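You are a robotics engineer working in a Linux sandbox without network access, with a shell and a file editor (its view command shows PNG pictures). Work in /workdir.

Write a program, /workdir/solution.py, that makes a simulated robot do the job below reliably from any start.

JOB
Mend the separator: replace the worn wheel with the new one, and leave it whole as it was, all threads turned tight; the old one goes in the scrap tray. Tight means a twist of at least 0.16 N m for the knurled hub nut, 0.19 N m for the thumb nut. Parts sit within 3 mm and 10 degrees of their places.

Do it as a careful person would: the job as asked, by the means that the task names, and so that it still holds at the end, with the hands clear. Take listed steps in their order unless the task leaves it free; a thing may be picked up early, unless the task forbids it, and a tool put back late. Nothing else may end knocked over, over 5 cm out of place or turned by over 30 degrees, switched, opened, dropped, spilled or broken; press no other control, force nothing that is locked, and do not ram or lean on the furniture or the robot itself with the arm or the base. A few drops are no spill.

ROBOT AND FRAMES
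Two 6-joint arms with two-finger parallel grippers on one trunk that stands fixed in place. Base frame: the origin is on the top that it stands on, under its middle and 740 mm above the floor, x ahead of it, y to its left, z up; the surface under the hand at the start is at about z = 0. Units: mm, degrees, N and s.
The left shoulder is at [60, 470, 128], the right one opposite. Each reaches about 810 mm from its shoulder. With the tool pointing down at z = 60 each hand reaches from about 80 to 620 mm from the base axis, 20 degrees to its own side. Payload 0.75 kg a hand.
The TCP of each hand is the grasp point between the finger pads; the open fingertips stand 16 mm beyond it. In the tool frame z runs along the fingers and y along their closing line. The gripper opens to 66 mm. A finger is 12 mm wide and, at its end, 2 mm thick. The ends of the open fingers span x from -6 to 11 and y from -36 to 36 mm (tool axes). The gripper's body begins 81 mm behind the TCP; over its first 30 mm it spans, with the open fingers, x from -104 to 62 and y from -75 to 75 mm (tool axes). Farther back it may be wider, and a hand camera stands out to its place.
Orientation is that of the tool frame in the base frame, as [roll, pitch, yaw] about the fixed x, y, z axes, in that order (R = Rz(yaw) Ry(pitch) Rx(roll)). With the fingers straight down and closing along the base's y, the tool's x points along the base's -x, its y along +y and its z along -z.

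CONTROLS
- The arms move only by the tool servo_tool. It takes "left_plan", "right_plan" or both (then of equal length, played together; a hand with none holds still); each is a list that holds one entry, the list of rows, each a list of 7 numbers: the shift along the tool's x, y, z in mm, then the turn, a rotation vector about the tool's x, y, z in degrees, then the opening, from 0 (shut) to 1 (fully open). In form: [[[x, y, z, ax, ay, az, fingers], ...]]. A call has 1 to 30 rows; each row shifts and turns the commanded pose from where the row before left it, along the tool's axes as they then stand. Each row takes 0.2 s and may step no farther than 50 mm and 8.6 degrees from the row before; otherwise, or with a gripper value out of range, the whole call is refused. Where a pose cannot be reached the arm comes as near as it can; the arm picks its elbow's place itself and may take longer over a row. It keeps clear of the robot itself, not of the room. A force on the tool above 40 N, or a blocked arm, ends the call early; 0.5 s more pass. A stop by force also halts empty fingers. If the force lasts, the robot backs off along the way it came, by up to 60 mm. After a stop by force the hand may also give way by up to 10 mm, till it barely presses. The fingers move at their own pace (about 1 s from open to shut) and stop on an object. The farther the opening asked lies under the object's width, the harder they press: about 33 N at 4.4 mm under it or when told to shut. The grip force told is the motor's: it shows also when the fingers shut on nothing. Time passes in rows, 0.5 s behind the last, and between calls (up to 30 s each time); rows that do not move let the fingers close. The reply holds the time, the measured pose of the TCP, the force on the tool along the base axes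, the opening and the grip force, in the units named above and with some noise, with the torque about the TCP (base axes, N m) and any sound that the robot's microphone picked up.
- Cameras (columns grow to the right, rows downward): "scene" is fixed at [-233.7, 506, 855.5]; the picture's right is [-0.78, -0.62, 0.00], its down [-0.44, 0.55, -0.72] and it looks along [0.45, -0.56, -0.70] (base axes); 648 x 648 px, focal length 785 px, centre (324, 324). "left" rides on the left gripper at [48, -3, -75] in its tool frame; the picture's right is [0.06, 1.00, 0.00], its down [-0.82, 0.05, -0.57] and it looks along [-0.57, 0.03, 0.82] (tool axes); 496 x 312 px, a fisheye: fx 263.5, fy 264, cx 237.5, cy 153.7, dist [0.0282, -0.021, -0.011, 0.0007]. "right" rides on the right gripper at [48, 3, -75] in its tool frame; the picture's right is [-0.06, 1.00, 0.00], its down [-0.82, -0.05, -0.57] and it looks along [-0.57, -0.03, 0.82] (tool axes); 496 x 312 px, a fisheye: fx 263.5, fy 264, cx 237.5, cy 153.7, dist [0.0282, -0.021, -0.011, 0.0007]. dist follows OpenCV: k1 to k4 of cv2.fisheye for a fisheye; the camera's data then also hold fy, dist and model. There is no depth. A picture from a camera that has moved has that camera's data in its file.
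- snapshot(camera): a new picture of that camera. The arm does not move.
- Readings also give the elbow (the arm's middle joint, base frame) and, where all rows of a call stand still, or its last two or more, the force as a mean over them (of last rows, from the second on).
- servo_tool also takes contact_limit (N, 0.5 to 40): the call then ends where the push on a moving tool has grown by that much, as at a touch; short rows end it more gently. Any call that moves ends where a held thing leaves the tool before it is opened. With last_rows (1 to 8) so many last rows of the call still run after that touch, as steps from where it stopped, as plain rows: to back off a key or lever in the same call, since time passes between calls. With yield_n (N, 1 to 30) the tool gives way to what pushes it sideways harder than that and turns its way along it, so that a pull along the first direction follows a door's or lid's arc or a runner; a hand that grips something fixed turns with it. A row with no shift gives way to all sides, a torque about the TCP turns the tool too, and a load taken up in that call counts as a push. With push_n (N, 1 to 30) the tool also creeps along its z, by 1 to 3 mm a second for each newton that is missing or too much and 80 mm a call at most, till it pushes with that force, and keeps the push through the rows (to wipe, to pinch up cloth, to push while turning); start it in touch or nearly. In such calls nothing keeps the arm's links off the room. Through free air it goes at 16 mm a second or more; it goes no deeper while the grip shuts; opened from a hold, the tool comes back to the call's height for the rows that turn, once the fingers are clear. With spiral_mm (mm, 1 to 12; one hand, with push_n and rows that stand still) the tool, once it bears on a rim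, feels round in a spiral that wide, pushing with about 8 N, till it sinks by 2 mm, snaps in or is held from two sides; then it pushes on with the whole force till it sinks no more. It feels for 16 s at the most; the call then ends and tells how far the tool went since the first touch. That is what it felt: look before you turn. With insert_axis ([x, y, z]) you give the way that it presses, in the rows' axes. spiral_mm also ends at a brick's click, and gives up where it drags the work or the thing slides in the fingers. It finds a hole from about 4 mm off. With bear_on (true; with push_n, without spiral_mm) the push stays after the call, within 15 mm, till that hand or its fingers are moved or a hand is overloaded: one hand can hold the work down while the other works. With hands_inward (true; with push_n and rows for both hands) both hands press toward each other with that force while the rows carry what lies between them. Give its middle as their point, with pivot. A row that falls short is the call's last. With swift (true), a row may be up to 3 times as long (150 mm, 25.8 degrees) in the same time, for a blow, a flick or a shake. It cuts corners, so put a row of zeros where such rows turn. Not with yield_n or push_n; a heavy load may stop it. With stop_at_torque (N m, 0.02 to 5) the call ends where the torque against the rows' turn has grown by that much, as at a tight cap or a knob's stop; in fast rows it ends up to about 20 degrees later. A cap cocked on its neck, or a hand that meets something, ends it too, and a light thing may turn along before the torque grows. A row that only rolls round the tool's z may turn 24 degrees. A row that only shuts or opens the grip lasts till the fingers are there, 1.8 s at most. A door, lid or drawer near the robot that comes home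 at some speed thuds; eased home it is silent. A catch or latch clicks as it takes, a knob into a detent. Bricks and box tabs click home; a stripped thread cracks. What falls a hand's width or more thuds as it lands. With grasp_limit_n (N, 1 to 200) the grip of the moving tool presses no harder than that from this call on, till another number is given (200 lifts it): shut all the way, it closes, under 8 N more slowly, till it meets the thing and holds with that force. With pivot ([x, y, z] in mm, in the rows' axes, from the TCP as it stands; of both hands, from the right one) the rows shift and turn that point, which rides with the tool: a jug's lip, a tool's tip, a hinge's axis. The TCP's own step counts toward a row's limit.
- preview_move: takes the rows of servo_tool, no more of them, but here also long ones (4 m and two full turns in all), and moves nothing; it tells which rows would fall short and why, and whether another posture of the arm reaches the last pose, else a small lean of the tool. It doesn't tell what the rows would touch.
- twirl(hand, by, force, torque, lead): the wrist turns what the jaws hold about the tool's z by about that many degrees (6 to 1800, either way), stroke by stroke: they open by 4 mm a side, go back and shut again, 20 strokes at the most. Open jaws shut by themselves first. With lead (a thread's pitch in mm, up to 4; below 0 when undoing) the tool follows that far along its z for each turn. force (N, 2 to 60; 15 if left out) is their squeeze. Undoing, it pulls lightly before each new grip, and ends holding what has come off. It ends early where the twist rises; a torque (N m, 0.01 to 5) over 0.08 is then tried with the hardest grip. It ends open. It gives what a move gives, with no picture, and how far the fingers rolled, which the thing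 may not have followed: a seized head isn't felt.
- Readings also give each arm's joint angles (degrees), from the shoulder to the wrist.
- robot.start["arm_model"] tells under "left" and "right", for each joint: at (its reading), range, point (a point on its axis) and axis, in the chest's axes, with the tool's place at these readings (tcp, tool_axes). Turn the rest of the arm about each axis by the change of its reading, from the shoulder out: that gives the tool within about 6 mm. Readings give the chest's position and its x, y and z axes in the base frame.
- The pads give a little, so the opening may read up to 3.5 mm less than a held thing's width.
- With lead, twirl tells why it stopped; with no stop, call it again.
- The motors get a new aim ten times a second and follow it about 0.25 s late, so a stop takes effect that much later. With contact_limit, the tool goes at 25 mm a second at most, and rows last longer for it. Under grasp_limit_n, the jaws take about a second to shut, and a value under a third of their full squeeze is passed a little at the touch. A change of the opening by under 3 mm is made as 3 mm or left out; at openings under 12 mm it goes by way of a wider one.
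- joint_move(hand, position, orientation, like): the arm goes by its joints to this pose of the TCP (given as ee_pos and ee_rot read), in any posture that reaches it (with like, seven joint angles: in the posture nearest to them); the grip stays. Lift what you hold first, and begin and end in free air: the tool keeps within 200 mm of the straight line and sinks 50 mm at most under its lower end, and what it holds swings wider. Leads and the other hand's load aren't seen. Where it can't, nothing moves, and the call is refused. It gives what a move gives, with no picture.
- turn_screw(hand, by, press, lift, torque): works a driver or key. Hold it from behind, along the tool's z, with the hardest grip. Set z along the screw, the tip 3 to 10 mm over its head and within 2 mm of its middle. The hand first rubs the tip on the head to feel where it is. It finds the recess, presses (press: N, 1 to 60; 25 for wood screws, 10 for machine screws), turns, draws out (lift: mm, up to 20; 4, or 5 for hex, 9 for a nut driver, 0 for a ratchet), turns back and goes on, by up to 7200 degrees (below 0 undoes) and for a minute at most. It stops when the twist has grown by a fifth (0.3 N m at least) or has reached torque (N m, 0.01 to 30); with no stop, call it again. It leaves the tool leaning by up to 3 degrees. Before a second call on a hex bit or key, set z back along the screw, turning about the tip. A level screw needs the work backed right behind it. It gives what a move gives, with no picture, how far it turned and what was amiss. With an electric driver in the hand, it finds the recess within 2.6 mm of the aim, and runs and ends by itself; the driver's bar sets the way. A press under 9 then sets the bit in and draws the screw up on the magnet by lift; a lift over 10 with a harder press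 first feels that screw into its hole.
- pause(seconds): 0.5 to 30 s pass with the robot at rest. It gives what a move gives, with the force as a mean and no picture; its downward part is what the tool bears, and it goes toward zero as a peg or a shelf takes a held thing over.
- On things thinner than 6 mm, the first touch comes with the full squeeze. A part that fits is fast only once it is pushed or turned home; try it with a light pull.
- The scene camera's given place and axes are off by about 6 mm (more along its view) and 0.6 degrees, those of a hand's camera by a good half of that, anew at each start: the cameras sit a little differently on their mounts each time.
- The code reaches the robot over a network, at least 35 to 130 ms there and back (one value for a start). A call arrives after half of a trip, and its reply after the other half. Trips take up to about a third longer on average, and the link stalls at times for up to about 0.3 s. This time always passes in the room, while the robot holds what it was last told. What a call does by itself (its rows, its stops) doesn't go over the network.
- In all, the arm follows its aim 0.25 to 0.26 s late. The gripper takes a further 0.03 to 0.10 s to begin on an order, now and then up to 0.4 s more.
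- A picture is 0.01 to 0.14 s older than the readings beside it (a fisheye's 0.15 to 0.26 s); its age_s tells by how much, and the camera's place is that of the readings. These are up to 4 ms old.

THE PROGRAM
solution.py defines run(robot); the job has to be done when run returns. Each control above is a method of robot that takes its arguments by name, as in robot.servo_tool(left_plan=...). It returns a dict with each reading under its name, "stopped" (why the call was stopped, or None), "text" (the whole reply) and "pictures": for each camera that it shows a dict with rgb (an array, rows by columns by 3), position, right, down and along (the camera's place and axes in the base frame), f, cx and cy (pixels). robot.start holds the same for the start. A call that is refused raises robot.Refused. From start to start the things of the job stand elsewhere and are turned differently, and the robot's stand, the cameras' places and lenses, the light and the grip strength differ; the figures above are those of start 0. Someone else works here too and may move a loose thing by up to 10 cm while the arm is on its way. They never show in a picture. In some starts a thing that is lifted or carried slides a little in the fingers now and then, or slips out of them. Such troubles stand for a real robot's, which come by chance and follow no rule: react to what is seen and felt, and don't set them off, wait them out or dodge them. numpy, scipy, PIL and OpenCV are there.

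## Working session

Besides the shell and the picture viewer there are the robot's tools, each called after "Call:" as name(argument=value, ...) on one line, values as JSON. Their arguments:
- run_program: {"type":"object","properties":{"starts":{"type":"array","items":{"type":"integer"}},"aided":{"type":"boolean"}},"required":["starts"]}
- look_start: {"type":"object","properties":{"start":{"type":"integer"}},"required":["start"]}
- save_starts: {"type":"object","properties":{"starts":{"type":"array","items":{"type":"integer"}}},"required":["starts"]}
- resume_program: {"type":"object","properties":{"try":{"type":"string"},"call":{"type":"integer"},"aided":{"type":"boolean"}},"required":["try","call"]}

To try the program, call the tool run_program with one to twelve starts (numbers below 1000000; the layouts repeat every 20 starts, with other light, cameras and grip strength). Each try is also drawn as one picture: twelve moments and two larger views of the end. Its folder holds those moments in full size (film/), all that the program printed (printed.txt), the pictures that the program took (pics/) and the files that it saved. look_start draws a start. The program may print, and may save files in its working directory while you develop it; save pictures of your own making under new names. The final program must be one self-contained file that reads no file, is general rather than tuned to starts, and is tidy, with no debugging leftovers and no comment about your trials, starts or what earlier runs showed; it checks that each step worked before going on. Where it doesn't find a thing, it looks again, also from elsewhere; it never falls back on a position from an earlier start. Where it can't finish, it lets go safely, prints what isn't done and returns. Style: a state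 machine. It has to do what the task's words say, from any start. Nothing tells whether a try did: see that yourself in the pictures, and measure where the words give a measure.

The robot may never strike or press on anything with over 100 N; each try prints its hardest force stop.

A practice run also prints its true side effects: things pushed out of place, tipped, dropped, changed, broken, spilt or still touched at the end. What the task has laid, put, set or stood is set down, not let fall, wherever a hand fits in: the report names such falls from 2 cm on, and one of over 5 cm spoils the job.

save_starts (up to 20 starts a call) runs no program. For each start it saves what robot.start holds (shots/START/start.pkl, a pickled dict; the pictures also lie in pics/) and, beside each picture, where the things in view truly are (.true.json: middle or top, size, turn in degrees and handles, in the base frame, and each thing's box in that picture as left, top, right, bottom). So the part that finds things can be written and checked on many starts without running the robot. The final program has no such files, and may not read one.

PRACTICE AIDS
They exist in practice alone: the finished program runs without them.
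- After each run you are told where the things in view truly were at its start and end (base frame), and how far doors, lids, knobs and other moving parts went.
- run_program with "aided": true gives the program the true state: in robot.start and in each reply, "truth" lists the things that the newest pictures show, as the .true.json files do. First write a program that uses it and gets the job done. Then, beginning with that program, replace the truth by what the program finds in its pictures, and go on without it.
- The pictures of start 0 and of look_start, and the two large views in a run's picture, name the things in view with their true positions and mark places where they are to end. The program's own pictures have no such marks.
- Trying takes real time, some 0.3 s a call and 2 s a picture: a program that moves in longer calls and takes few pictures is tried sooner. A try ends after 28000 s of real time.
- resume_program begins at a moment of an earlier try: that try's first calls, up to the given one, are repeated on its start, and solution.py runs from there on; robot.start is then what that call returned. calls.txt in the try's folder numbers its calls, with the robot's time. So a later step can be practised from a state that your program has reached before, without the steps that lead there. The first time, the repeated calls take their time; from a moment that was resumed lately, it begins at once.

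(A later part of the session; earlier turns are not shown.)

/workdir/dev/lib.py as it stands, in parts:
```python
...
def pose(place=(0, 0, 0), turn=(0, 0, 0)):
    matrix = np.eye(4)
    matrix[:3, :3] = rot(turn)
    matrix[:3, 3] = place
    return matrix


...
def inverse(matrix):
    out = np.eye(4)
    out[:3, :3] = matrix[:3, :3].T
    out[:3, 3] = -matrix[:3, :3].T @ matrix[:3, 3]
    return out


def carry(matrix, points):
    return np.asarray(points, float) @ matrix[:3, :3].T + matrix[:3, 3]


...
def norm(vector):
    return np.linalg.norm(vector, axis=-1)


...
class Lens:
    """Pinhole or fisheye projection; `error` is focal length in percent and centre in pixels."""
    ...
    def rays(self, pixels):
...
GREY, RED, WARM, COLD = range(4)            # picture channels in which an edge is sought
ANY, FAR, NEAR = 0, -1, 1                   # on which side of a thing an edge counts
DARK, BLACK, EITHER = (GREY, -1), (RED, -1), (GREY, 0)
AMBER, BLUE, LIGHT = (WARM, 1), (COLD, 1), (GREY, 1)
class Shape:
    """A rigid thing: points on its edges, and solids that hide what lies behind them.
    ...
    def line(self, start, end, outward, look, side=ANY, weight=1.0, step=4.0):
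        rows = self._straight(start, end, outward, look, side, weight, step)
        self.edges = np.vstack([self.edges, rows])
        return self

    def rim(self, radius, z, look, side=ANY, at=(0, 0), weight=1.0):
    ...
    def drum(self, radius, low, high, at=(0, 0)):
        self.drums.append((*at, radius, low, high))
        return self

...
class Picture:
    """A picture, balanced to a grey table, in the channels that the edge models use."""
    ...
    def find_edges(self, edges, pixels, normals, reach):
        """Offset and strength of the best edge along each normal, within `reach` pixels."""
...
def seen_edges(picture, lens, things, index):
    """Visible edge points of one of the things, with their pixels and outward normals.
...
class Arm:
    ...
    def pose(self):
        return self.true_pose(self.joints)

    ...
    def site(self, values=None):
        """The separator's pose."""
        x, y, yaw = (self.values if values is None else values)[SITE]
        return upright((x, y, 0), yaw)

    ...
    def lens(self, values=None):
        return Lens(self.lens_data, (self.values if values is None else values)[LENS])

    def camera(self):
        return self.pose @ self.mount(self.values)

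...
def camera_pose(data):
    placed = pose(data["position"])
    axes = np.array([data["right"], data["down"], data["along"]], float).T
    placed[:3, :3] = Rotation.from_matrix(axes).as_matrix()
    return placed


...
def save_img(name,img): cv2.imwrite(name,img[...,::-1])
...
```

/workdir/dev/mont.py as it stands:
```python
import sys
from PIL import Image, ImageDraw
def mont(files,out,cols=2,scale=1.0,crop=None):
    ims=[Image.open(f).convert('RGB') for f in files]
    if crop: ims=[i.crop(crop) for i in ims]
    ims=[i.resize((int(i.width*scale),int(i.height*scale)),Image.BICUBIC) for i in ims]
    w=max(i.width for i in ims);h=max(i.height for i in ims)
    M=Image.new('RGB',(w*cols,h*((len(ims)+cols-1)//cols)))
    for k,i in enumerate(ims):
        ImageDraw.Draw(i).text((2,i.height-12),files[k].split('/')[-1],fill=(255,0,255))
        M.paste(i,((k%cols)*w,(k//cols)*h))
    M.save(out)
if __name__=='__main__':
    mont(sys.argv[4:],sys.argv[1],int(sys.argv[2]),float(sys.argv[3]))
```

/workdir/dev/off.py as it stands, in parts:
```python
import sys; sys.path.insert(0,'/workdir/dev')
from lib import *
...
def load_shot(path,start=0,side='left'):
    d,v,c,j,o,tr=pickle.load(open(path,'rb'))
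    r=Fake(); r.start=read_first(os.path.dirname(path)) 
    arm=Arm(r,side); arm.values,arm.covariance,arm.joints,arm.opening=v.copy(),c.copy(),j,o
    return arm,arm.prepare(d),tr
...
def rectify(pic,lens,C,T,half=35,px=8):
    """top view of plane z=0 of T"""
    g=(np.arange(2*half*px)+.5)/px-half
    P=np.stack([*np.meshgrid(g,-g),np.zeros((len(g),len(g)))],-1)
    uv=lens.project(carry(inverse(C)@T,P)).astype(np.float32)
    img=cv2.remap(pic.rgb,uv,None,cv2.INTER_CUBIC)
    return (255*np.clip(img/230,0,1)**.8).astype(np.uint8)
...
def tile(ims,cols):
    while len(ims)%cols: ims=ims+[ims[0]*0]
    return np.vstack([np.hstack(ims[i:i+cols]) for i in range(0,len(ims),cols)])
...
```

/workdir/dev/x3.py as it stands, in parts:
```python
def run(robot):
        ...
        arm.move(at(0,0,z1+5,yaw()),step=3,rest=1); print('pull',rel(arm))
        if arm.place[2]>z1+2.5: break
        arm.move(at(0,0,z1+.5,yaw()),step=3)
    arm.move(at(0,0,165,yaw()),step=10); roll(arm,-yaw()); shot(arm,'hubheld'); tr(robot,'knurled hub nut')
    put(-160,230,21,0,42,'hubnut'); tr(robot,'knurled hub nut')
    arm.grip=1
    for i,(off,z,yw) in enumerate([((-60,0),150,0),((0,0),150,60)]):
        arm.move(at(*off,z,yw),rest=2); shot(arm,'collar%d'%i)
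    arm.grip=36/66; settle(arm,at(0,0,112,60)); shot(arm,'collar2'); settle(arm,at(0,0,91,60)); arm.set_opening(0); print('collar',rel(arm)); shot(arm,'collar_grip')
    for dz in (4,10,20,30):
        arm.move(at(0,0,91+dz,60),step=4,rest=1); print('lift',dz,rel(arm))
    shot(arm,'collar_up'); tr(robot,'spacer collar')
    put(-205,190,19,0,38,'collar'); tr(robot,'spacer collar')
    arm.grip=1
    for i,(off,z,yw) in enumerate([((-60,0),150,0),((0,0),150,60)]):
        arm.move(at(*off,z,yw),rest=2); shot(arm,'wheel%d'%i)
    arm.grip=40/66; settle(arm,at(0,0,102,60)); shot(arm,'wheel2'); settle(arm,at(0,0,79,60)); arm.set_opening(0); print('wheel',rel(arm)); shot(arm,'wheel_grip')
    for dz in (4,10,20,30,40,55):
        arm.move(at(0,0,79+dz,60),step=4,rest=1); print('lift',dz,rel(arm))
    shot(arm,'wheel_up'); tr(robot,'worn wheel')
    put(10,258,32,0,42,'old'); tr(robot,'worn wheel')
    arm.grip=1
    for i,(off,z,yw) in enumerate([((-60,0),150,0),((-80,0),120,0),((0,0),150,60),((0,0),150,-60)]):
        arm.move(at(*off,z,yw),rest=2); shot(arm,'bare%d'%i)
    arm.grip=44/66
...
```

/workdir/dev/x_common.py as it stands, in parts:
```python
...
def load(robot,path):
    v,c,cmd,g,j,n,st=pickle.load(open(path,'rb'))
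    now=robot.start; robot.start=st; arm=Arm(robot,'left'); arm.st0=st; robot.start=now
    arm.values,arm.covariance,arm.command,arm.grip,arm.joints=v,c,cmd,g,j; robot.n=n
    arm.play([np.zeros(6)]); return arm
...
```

View /tmp/m.png

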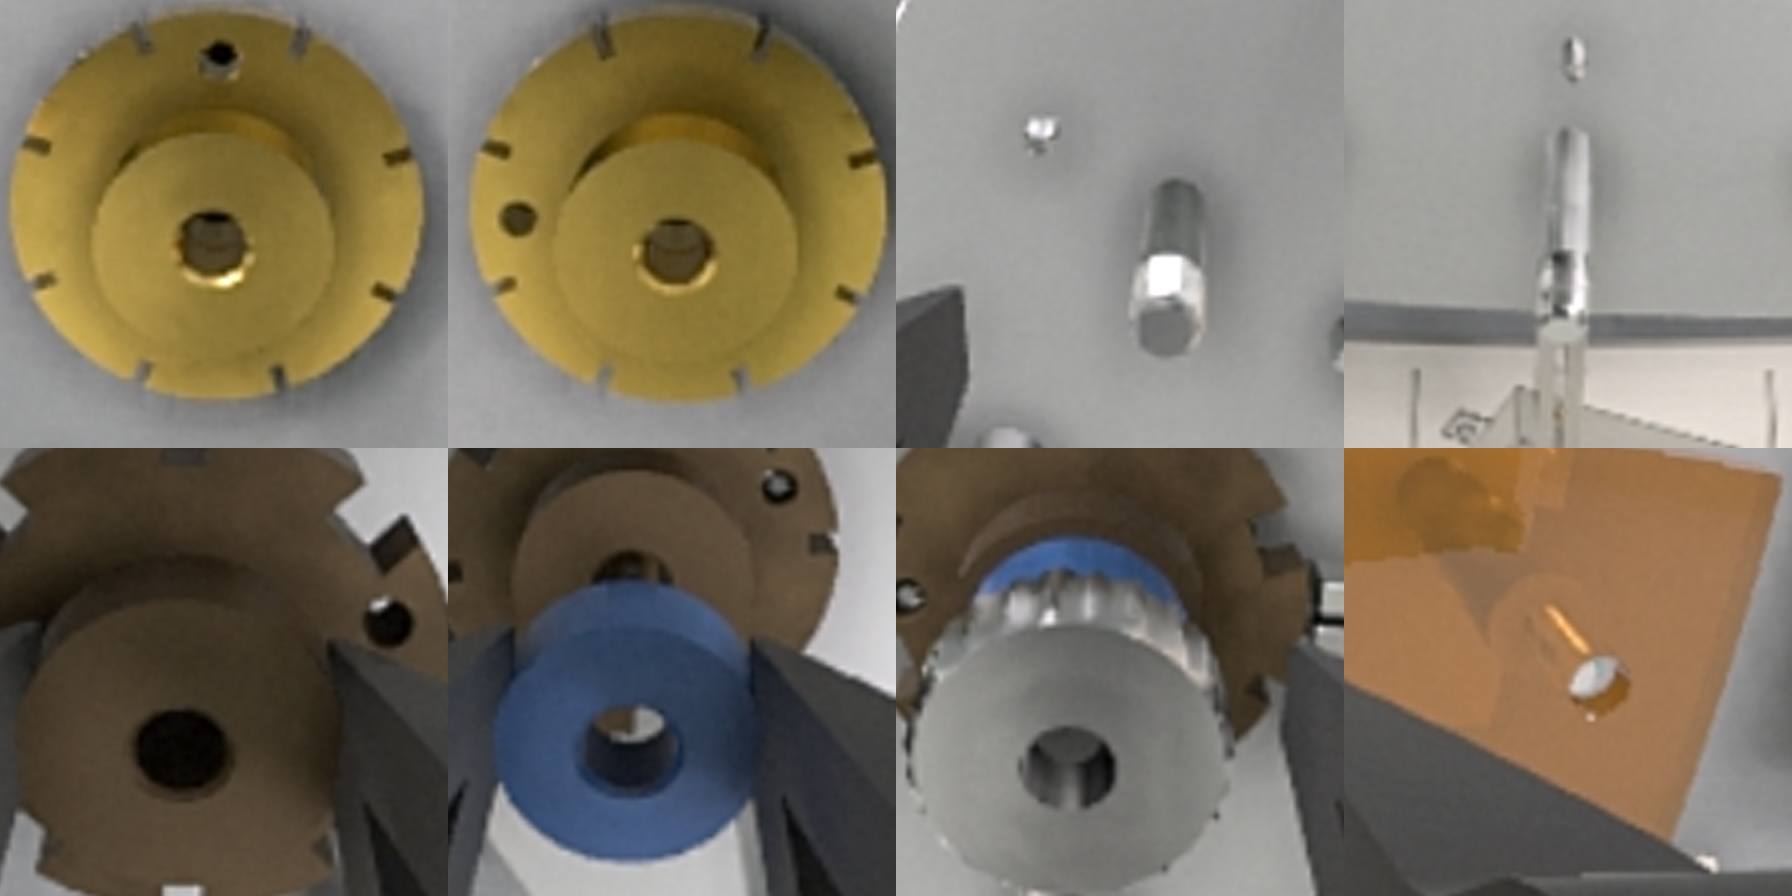

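```bash
cd /workdir && cat > /tmp/a.py <<'E'
import sys; sys.path.insert(0,'/workdir/dev')
from off import *
from scipy.optimize import least_squares
R='/workdir/runs/009_start0/shot_%s.pkl'; R8='/workdir/runs/008_start0/shot_%s.pkl'
def ringfit(n,xy,rings,free=None):
    arm,pic,tr=load_shot(n); C=inverse(arm.site())@arm.camera(); L=arm.lens()
    out=[]
    for r,z,look,side in rings:
        c=np.array(xy,float); rr=r
        for reach in (6,4,3,2,2):
            sh=Shape().drum(0.1,z-1,z-.9).rim(rr,z,look,side)
            th=[(sh,inverse(C)@pose((*c,0)))]
            e,p,nn=seen_edges(pic,L,th,0)
            if len(e)<6: break
            off,st=pic.find_edges(e,p,nn,reach); q=(p+off[:,None]*nn)[st>2.5]
            if len(q)<6: break
            d=L.rays(q)@C[:3,:3].T; P=(C[:3,3]+d*((z-C[2,3])/d[:,2])[:,None])[:,:2]
            pr=0.02 if side==ANY else 1.0
            s=least_squares(lambda v:np.r_[norm(P-v[:2])-v[2],pr*(v[:2]-xy)],[*c,rr],loss='cauchy',f_scale=.2); c,rr=s.x[:2],s.x[2]
        else:
            out.append(f"r{r}z{z}: {rr:.2f} c({c[0]:.1f},{c[1]:.1f}) n{len(q)}/{len(e)} sd{np.median(abs(s.fun)):.2f}")
            if side==ANY and r==rings[0][0]: xy=c
    print(n.split('shot_')[1][:-4].ljust(12),' | '.join(out))
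for n in [R8%'hub2',R8%'hub3',R8%'hub5',R%'hubgrip']: ringfit(n,(0,0),[(4.1,99,DARK,ANY),(14.1,99,EITHER,ANY),(14.1,99,EITHER,FAR)])
for n in ['hubnut_down','hubnut_put','hubnut_put2']: ringfit(R%n,(-157,228),[(4.1,16,DARK,ANY),(14.1,16,EITHER,ANY),(14.1,16,EITHER,FAR),(14.5,0,EITHER,NEAR)])
for n in ['collar0','collar1','collar2','collar_grip']: ringfit(R%n,(0,0),[(12.2,83,BLUE,FAR),(12.2,72,BLUE,NEAR),(12.2,83,EITHER,NEAR)])
for n in ['collar_down','collar_put','collar_put2']: ringfit(R%n,(-204,189),[(4.6,11,DARK,ANY),(12.2,11,BLUE,FAR),(12.2,0,BLUE,NEAR),(12.2,11,EITHER,NEAR)])
for n in ['wheel0','wheel1','wheel2','wheel_grip']: ringfit(R%n,(0,0),[(28,60.3,AMBER,FAR),(28,50,AMBER,NEAR),(28,60.3,AMBER,NEAR),(14.5,72,EITHER,NEAR),(14.5,72,EITHER,FAR)])
for n in ['new0','new1','new2']: ringfit(R%n,(-120,-98),[(28,10.3,AMBER,ANY),(4.5,22,DARK,ANY),(28,10.3,AMBER,FAR),(28,0,AMBER,NEAR),(14.5,22,EITHER,NEAR),(14.5,22,EITHER,FAR)])
for n in ['new0','new1','new2']: ringfit(R%n,(-120+22*np.cos(np.radians(92)),-98+22*np.sin(np.radians(92))),[(2.5,10.3,DARK,ANY)])
for n in ['wheel1','wheel2','wheel_grip','collar2']: ringfit(R%n,(-22,0),[(2.5,60.3,DARK,ANY)])
for n in ['nut52_down','nut52_put']: ringfit(R8%n,(-100,178),[(3.1,16,DARK,ANY),(12.3,16,BLACK,FAR),(12.3,4.7,BLACK,NEAR)])
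for y in(52,-52): ringfit(R8%'guard_put',(-165,79+y),[(3.6,5,(WARM,-1),ANY)])
ims=[]
for n,T in [('new1',(-120,-98,10.3)),('new2',(-120,-98,10.3)),('new1',(-120,-98,22))]:
    arm,pic,tr=load_shot(R%n); ims.append(rectify(pic,arm.lens(),arm.camera(),arm.site()@pose(T),32,8))
save_img('/tmp/m.png',tile(ims,3))
# heights: side rectification on plane y=0 / x=0
ims=[]
for n,turn,c,h in [('bare4',(90,0,0),(0,0,75),32),('bare1',(90,0,90),(0,0,75),32),('bare1',(90,0,90),(-22,0,62),32),('bare1',(90,0,90),(0,52,115),32),('bare4',(90,0,90),(0,-52,115),32),('wheel2',(90,0,90),(0,52,115),32)]:
    arm,pic,tr=load_shot(R%n)
    v=arm.camera()[:3,3]-carry(arm.site(),c); a=np.degrees(np.arctan2(v[1],v[0]))+90
    im=rectify(pic,arm.lens(),arm.camera(),arm.site()@pose(c,(0,0,a))@pose(turn=(90,0,0)),h,5)
    for z in range(-30,31,5):
        y=int((h-z)*5); cv2.line(im,(100,y),(120,y),(255,0,0)); cv2.putText(im,str(z+c[2]),(70,y+4),0,.4,(255,0,0))
    ims.append(im)
save_img('/tmp/m2.png',tile(ims,6))
E
python3 /tmp/a.py
```

```text
hub2         r4.1z99: 4.23 c(-0.0,0.0) n18/18 sd0.03 | r14.1z99: 14.78 c(-0.2,-0.2) n46/50 sd0.35 | r14.1z99: 13.81 c(0.5,-0.1) n24/27 sd0.34
hub3         r4.1z99: 4.22 c(-0.2,0.3) n18/18 sd0.02 | r14.1z99: 14.91 c(-0.3,-0.2) n49/50 sd0.18 | r14.1z99: 14.86 c(-0.3,-0.1) n29/29 sd0.17
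hub5         r4.1z99: 4.28 c(-0.6,-0.2) n18/18 sd0.04 | r14.1z99: 14.81 c(-0.6,-0.9) n50/50 sd0.16 | r14.1z99: 14.74 c(-0.6,-0.8) n30/30 sd0.10
hubgrip      r4.1z99: 4.38 c(-0.3,-0.1) n18/19 sd0.04 | r14.1z99: 14.21 c(-0.3,-0.1) n48/48 sd0.13 | r14.1z99: 14.19 c(-0.2,-0.1) n28/28 sd0.12
hubnut_down  r4.1z16: 4.33 c(-158.6,228.3) n18/18 sd0.03 | r14.1z16: 14.10 c(-158.5,228.3) n33/33 sd0.07 | r14.1z16: 14.17 c(-158.6,228.2) n19/19 sd0.08 | r14.5z0: 15.41 c(-155.9,228.2) n15/15 sd0.10
hubnut_put   r4.1z16: 4.28 c(-158.2,228.2) n18/18 sd0.02 | r14.1z16: 13.99 c(-158.2,228.0) n39/47 sd0.10 | r14.1z16: 14.02 c(-158.3,228.0) n21/28 sd0.15 | r14.5z0: 15.70 c(-155.6,228.0) n21/22 sd0.14
hubnut_put2  r4.1z16: 4.21 c(-157.4,228.1) n18/18 sd0.02 | r14.1z16: 14.18 c(-157.4,228.2) n48/48 sd0.16 | r14.1z16: 14.16 c(-157.4,228.2) n27/27 sd0.07 | r14.5z0: 12.46 c(-157.4,229.4) n19/19 sd0.34
collar0      r12.2z83: 13.36 c(-1.3,0.1) n24/24 sd0.17 | r12.2z72: 12.76 c(-0.8,0.3) n20/20 sd0.08 | r12.2z83: 12.90 c(0.2,0.2) n19/20 sd0.11
collar1      r12.2z83: 13.07 c(-0.4,-0.1) n27/27 sd0.07 | r12.2z72: 12.96 c(-0.4,0.2) n19/19 sd0.08 | r12.2z83: 12.72 c(-0.3,0.1) n19/19 sd0.07
collar2      r12.2z83: 12.94 c(-0.8,-0.2) n26/26 sd0.06 | r12.2z72: 13.07 c(-0.5,0.0) n18/18 sd0.03 | r12.2z83: 12.89 c(-0.6,0.1) n18/18 sd0.06
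collar_grip  r12.2z83: 12.83 c(-1.1,-0.2) n14/14 sd0.09 | r12.2z72: 13.84 c(-0.1,0.9) n12/12 sd0.07
collar_down  r4.6z11: 4.39 c(-206.0,189.5) n19/19 sd0.04 | r12.2z11: 12.95 c(-205.9,189.1) n14/14 sd0.05 | r12.2z0: 11.96 c(-205.9,189.4) n11/11 sd0.05 | r12.2z11: 12.08 c(-206.0,189.4) n9/10 sd0.05
collar_put   r4.6z11: 4.41 c(-205.3,189.0) n19/19 sd0.04 | r12.2z11: 12.71 c(-204.9,188.6) n25/25 sd0.10 | r12.2z0: 11.96 c(-205.3,189.0) n17/17 sd0.05 | r12.2z11: 12.54 c(-205.0,188.9) n16/18 sd0.09
collar_put2  r4.6z11: 4.35 c(-204.9,188.6) n19/19 sd0.08 | r12.2z11: 12.57 c(-204.5,188.1) n24/24 sd0.06 | r12.2z0: 11.71 c(-204.9,188.6) n18/18 sd0.06 | r12.2z11: 12.14 c(-205.0,188.5) n19/19 sd0.05
wheel0       r28z60.3: 27.36 c(-0.4,-0.2) n29/37 sd0.10 | r28z50: 26.25 c(-1.5,0.0) n23/27 sd0.14 | r28z60.3: 27.74 c(-0.4,-0.3) n26/26 sd0.30 | r14.5z72: 15.16 c(0.0,-0.1) n22/23 sd0.06 | r14.5z72: 15.06 c(0.1,-0.1) n28/28 sd0.20
wheel1       r28z60.3: 27.56 c(-0.2,-0.1) n38/44 sd0.06 | r28z50: 27.04 c(0.3,0.0) n15/20 sd0.10 | r28z60.3: 27.83 c(-0.1,-0.1) n17/20 sd0.07 | r14.5z72: 15.18 c(-0.1,0.1) n20/20 sd0.05 | r14.5z72: 15.06 c(-0.2,0.0) n25/31 sd0.08
wheel2       r28z60.3: 27.69 c(-0.7,-0.2) n29/35 sd0.05 | r28z50: 29.50 c(1.0,2.7) n16/20 sd0.06 | r28z60.3: 28.07 c(-0.5,-0.1) n15/19 sd0.10 | r14.5z72: 15.18 c(-0.6,0.1) n20/20 sd0.07 | r14.5z72: 15.10 c(-0.6,0.1) n20/31 sd0.06
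wheel_grip   r28z60.3: 27.81 c(-0.5,-0.7) n20/24 sd0.06 | r28z50: 27.08 c(0.4,0.1) n15/21 sd0.20 | r28z60.3: 28.49 c(-0.2,-0.1) n16/19 sd0.13 | r14.5z72: 15.53 c(-0.2,0.0) n8/13 sd0.05 | r14.5z72: 15.14 c(-0.0,-0.2) n11/19 sd0.20
new0         r28z10.3: 28.44 c(-120.6,-99.0) n63/64 sd0.16 | r4.5z22: 4.54 c(-121.2,-98.6) n19/19 sd0.05 | r28z10.3: 28.44 c(-120.5,-99.0) n40/41 sd0.09 | r28z0: 29.42 c(-117.6,-98.5) n23/23 sd0.08 | r14.5z22: 15.17 c(-120.5,-98.7) n22/22 sd0.09 | r14.5z22: 15.11 c(-120.6,-98.6) n29/29 sd0.04
new1         r28z10.3: 28.30 c(-121.2,-99.0) n64/64 sd0.15 | r4.5z22: 4.47 c(-121.4,-98.3) n19/19 sd0.05 | r28z10.3: 28.42 c(-121.0,-98.9) n45/45 sd0.15 | r28z0: 29.95 c(-121.3,-102.2) n19/19 sd0.06 | r14.5z22: 15.23 c(-121.3,-99.0) n19/21 sd0.05 | r14.5z22: 15.20 c(-121.3,-98.8) n23/30 sd0.05
new2         r28z10.3: 28.20 c(-121.4,-98.7) n63/64 sd0.09 | r4.5z22: 4.52 c(-120.9,-98.7) n19/19 sd0.06 | r28z10.3: 28.42 c(-121.1,-98.8) n44/44 sd0.10 | r28z0: 30.28 c(-125.3,-98.7) n20/20 sd0.05 | r14.5z22: 15.18 c(-121.5,-98.6) n20/20 sd0.05 | r14.5z22: 15.20 c(-121.4,-98.6) n25/31 sd0.05
new0         r2.5z10.3: 2.18 c(-121.6,-76.9) n12/12 sd0.05
new1         r2.5z10.3: 1.64 c(-121.8,-76.1) n12/12 sd0.07
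new2         r2.5z10.3: 2.52 c(-122.0,-77.0) n13/13 sd0.02
wheel1       r2.5z60.3: 2.54 c(-21.8,-0.0) n13/13 sd0.05
wheel2       r2.5z60.3: 2.48 c(-22.3,-0.2) n13/13 sd0.02
wheel_grip   r2.5z60.3: 2.54 c(-22.3,0.2) n12/12 sd0.06
collar2      r2.5z60.3: 2.46 c(-22.5,-0.3) n13/13 sd0.04
nut52_down   r3.1z16: 3.28 c(-101.2,178.9) n15/15 sd0.01 | r12.3z16: 11.99 c(-101.2,178.9) n16/16 sd0.03 | r12.3z4.7: 12.28 c(-101.2,179.1) n13/13 sd0.21
nut52_put    r3.1z16: 3.21 c(-100.2,178.8) n15/15 sd0.03 | r12.3z16: 12.68 c(-100.8,178.7) n25/25 sd0.07 | r12.3z4.7: 12.46 c(-99.7,178.8) n17/17 sd0.11
guard_put    r3.6z5: 3.49 c(-165.7,130.8) n16/16 sd0.03
guard_put    r3.6z5: 3.77 c(-165.7,27.2) n16/17 sd0.09
```

View /tmp/m2.png

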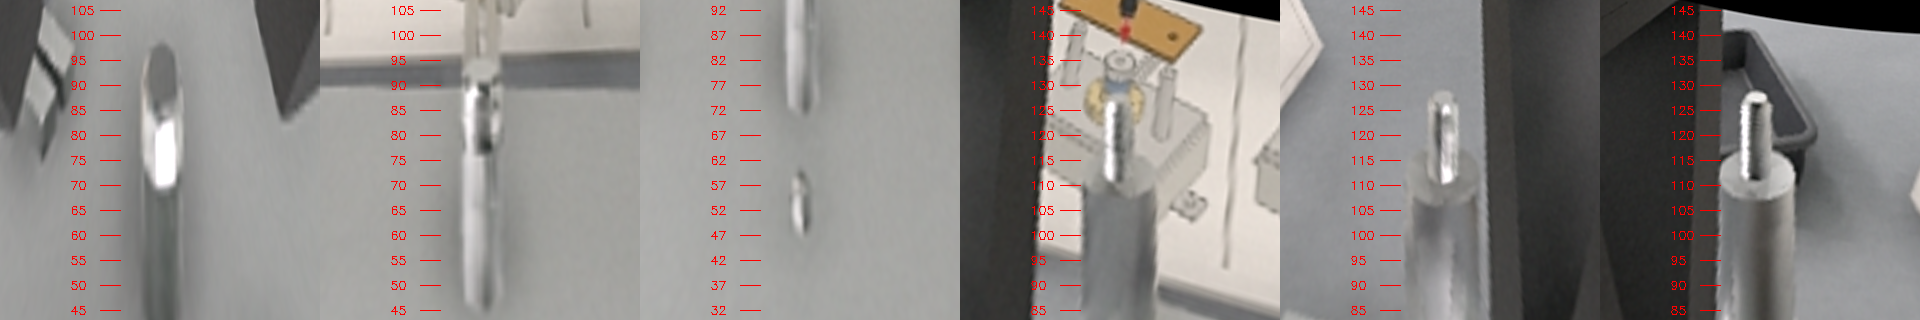

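```bash
cd /workdir
cat > /tmp/a.py <<'E'
import json,glob,numpy as np,pickle
for s in range(20):
    T={}
    for f in glob.glob(f'/workdir/shots/{s}/pics/*.true.json'):
        for t in json.load(open(f))['things']:
            if 'centre' in t: T[t['name']]=t
    L=T.get('leaflet'); W=T.get('new wheel'); G=T.get('wheel guard'); Y=T.get('scrap tray')
    a=np.radians(L['yaw']+90); n=np.array([np.cos(a),np.sin(a)]); u=np.array([-n[1],n[0]])
    foot=np.array(L['centre'][:2])-n*L['size'][1]/2
    f=lambda t: None if t is None else (round(float((foot-t['centre'][:2])@n)),round(float((t['centre'][:2]-foot)@u)))
    st=pickle.load(open(f'/workdir/shots/{s}/start.pkl','rb'))
    print(s,'X',G and G['centre'][0],'leaf',L['centre'][:2],L['yaw'],'wheel',f(W),'sep',f(G),'tray',f(Y),Y and (Y['centre'][:2],Y['yaw']),'scene',np.round(st['pictures']['scene']['position']), st['chest position'], st['arm_model']['left']['point'][1], st['right_ee_pos'])
E
python3 /tmp/a.py
```

```text
0 X 280.0 leaf [493.0, 24.0] -87.0 wheel (239, -44) sep (114, 47) tray (91, 306) ([290.0, 320.0], -90.0) scene [-234.  506.  856.] [-0.2, 0.0, 128.0] [60.0, 470.0, 0.0] [300.2, -469.7, 324.3]
1 X 330.0 leaf [520.0, -7.0] -80.0 wheel (311, 81) sep (79, 99) tray (24, 353) ([340.0, 320.0], -90.0) scene [-360.  347.  904.] [-0.1, 0.1, 128.0] [60.0, 470.0, 0.0] [300.2, -470.4, 324.2]
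2 X 330.0 leaf [545.0, -63.0] -103.0 wheel (307, -21) sep (141, 71) tray (189, 327) ([340.0, 320.0], -90.0) scene [ -10.  102. 1036.] [-0.2, -0.0, 128.0] [60.0, 470.0, 0.0] [284.4, -45.8, 283.7]
3 X 330.0 leaf [620.0, 167.0] -88.0 wheel (364, -92) sep (197, -97) tray (178, 163) ([340.0, 320.0], -90.0) scene [-524.  686.  976.] [-0.2, -0.1, 127.9] [60.0, 470.0, 0.0] [300.5, -470.0, 324.3]
4 X 330.0 leaf [558.0, 136.0] -101.0 wheel (82, -354) sep (113, -118) tray (153, 139) ([340.0, 320.0], -90.0) scene [ 40. 149. 987.] [-0.0, -0.0, 128.0] [60.0, 470.0, 0.0] [283.9, -48.8, 283.6]
5 X 230.0 leaf [482.0, 100.0] -81.0 wheel (152, -172) sep (159, 0) tray (108, 255) ([240.0, 320.0], -90.0) scene [-460.  513. 1153.] [0.1, 0.2, 128.1] [60.0, 470.0, 0.0] [300.5, -470.5, 324.2]Traceback (most recent call last):
  File "/tmp/a.py", line 8, in <module>
    a=np.radians(L['yaw']+90); n=np.array([np.cos(a),np.sin(a)]); u=np.array([-n[1],n[0]])
                 ~^^^^^^^
TypeError: 'NoneType' object is not subscriptable
```

```bash
cd /workdir && sed -i "s/^    a=np.radians(L/    if L is None: print(s,'no leaflet'); continue\n    a=np.radians(L/; s/,'scene',.*$/)/" /tmp/a.py && python3 /tmp/a.py | tail -15; python3 dev/mont.py /tmp/m.png 4 0.7 shots/{1,4,11,13,15,7,17,19}/pics/*scene.png
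```

```text
5 X 230.0 leaf [482.0, 100.0] -81.0 wheel (152, -172) sep (159, 0) tray (108, 255) ([240.0, 320.0], -90.0)
6 no leaflet
7 X 330.0 leaf [503.0, 10.0] -94.0 wheel (216, 115) sep (80, 38) tray (88, 298) ([340.0, 320.0], -90.0)
8 X 330.0 leaf [571.0, 66.0] -103.0 wheel (157, -210) sep (137, -60) tray (186, 196) ([340.0, 320.0], -90.0)
9 X 330.0 leaf [582.0, 166.0] -96.0 wheel (250, -316) sep (143, -132) tray (160, 128) ([340.0, 320.0], -90.0)
10 X 330.0 leaf [571.0, -36.0] -101.0 wheel (119, -140) sep (158, 48) tray (198, 305) ([340.0, 320.0], -90.0)
11 X 330.0 leaf [581.0, 58.0] -88.0 wheel (112, -192) sep (154, 11) tray (135, 270) ([340.0, 320.0], -90.0)
12 X 330.0 leaf [596.0, 127.0] -95.0 wheel (191, -268) sep (163, -90) tray (175, 170) ([340.0, 320.0], -90.0)
13 no leaflet
14 X 330.0 leaf [571.0, 15.0] -77.0 wheel (214, -65) sep (128, 98) tray (60, 349) ([340.0, 320.0], -90.0)
15 X 230.0 leaf [507.0, 68.0] -88.0 wheel (163, 134) sep (181, 2) tray (162, 261) ([240.0, 320.0], -90.0)
16 X 230.0 leaf [493.0, 149.0] -82.0 wheel (270, -188) sep (176, -52) tray (130, 205) ([240.0, 320.0], -90.0)
17 X 330.0 leaf [577.0, 135.0] -83.0 wheel (176, -248) sep (158, -44) tray (116, 213) ([340.0, 320.0], -90.0)
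18 no leaflet
19 X 330.0 leaf [576.0, 172.0] -78.0 wheel (173, -257) sep (167, -58) tray (104, 194) ([340.0, 320.0], -90.0)
```

View /tmp/m.png

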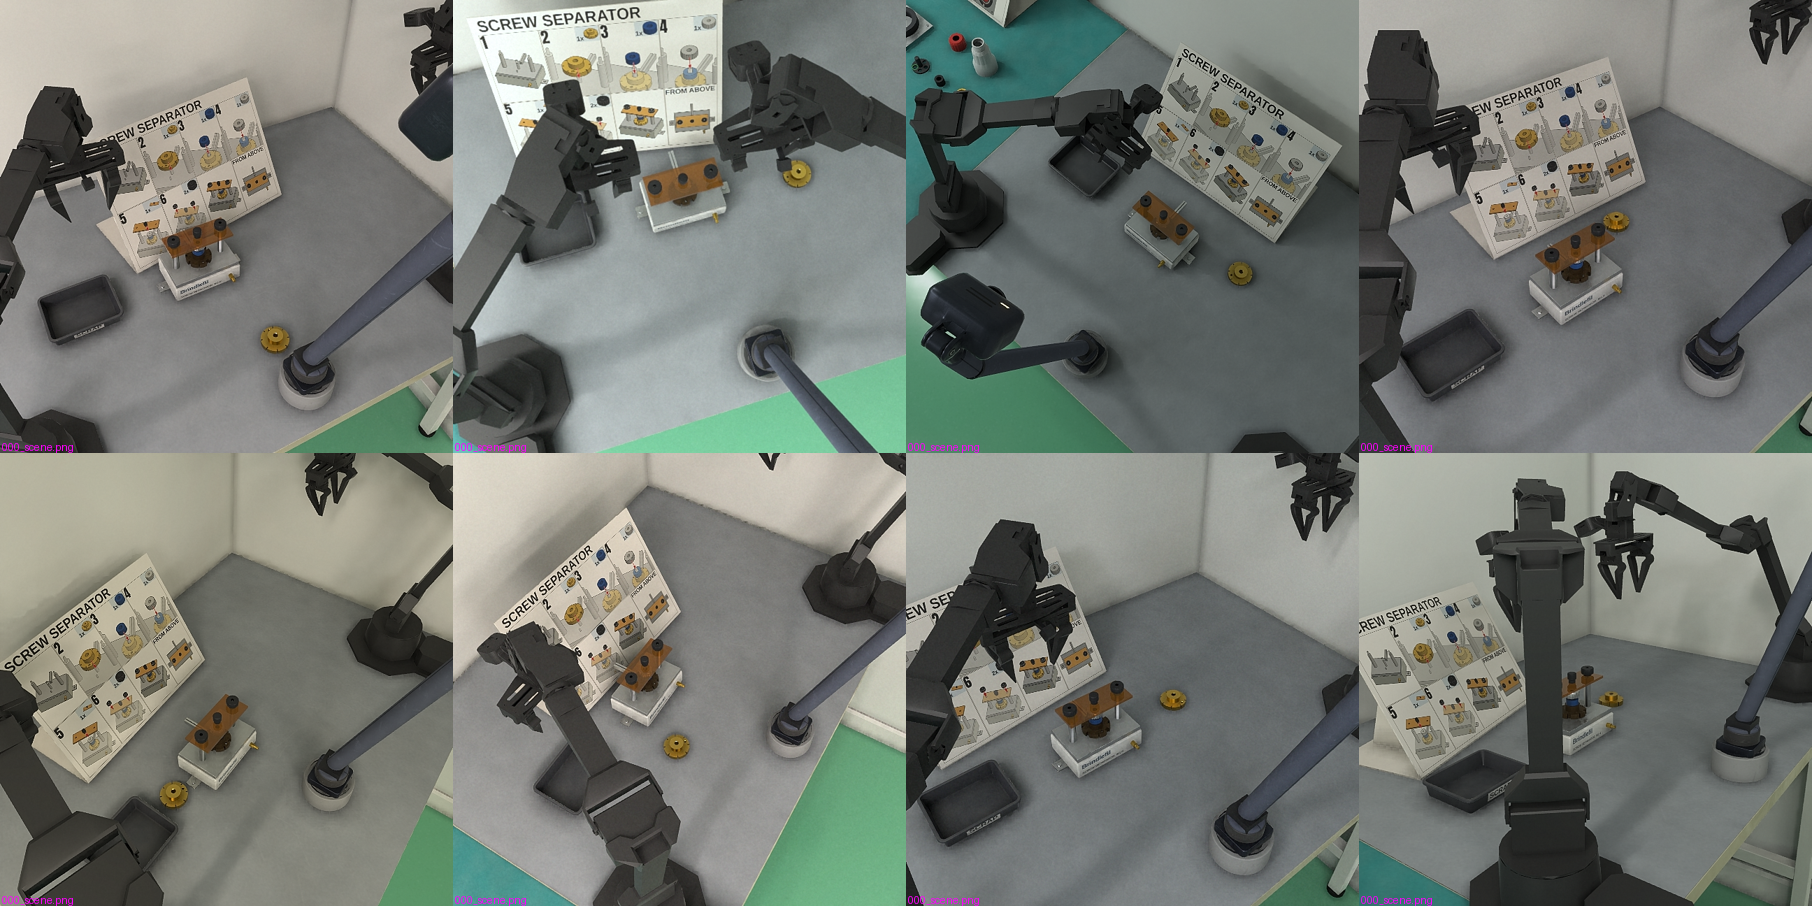

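```bash
cd /workdir && cat > /tmp/a.py <<'E'
import sys; sys.path.insert(0,'/workdir/dev')
from off import *
R='/workdir/runs/009_start0/shot_%s.pkl'
def side(pic,lens,C,c,h,px):
    v=C[:3,3]-c; a=np.degrees(np.arctan2(v[1],v[0]))+90
    im=rectify(pic,lens,C,pose(c,(0,0,a))@pose(turn=(90,0,0)),h,px)
    for z in range(-h,h,20):
        y=int((h-z)*px); cv2.line(im,(0,y),(2*h*px,y),(255,0,0)); cv2.putText(im,str(z+c[2]),(0,y-2),0,.4,(255,0,0)); cv2.line(im,(y,0),(y,2*h*px),(255,255,0))
    return im
ims=[]
for s in (19,15):
    st=pickle.load(open(f'/workdir/shots/{s}/start.pkl','rb')); d=st['pictures']['scene']
    ims.append(side(Picture(d),Lens(d),camera_pose(d),np.array((0,0,100)),120,2))
st=pickle.load(open(f'/workdir/shots/11/start.pkl','rb')); d=st['pictures']['scene']
def top(pic,lens,C,T,h,px):
    im=rectify(pic,lens,C,T,h,px)
    for z in range(-h,h,20):
        y=int((h-z)*px); cv2.line(im,(0,y),(2*h*px,y),(255,0,0)); cv2.line(im,(y,0),(y,2*h*px),(255,255,0))
    return im
ims.append(top(Picture(d),Lens(d),camera_pose(d),pose((60,470,10)),120,2))
arm,pic,tr=load_shot(R%'old_put2')
ims.append(top(pic,arm.lens(),arm.camera(),arm.site()@pose((10,260,30)),120,2))
save_img('/tmp/m.png',tile(ims,4))
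E
python3 /tmp/a.py
```

```text
(no output)
```

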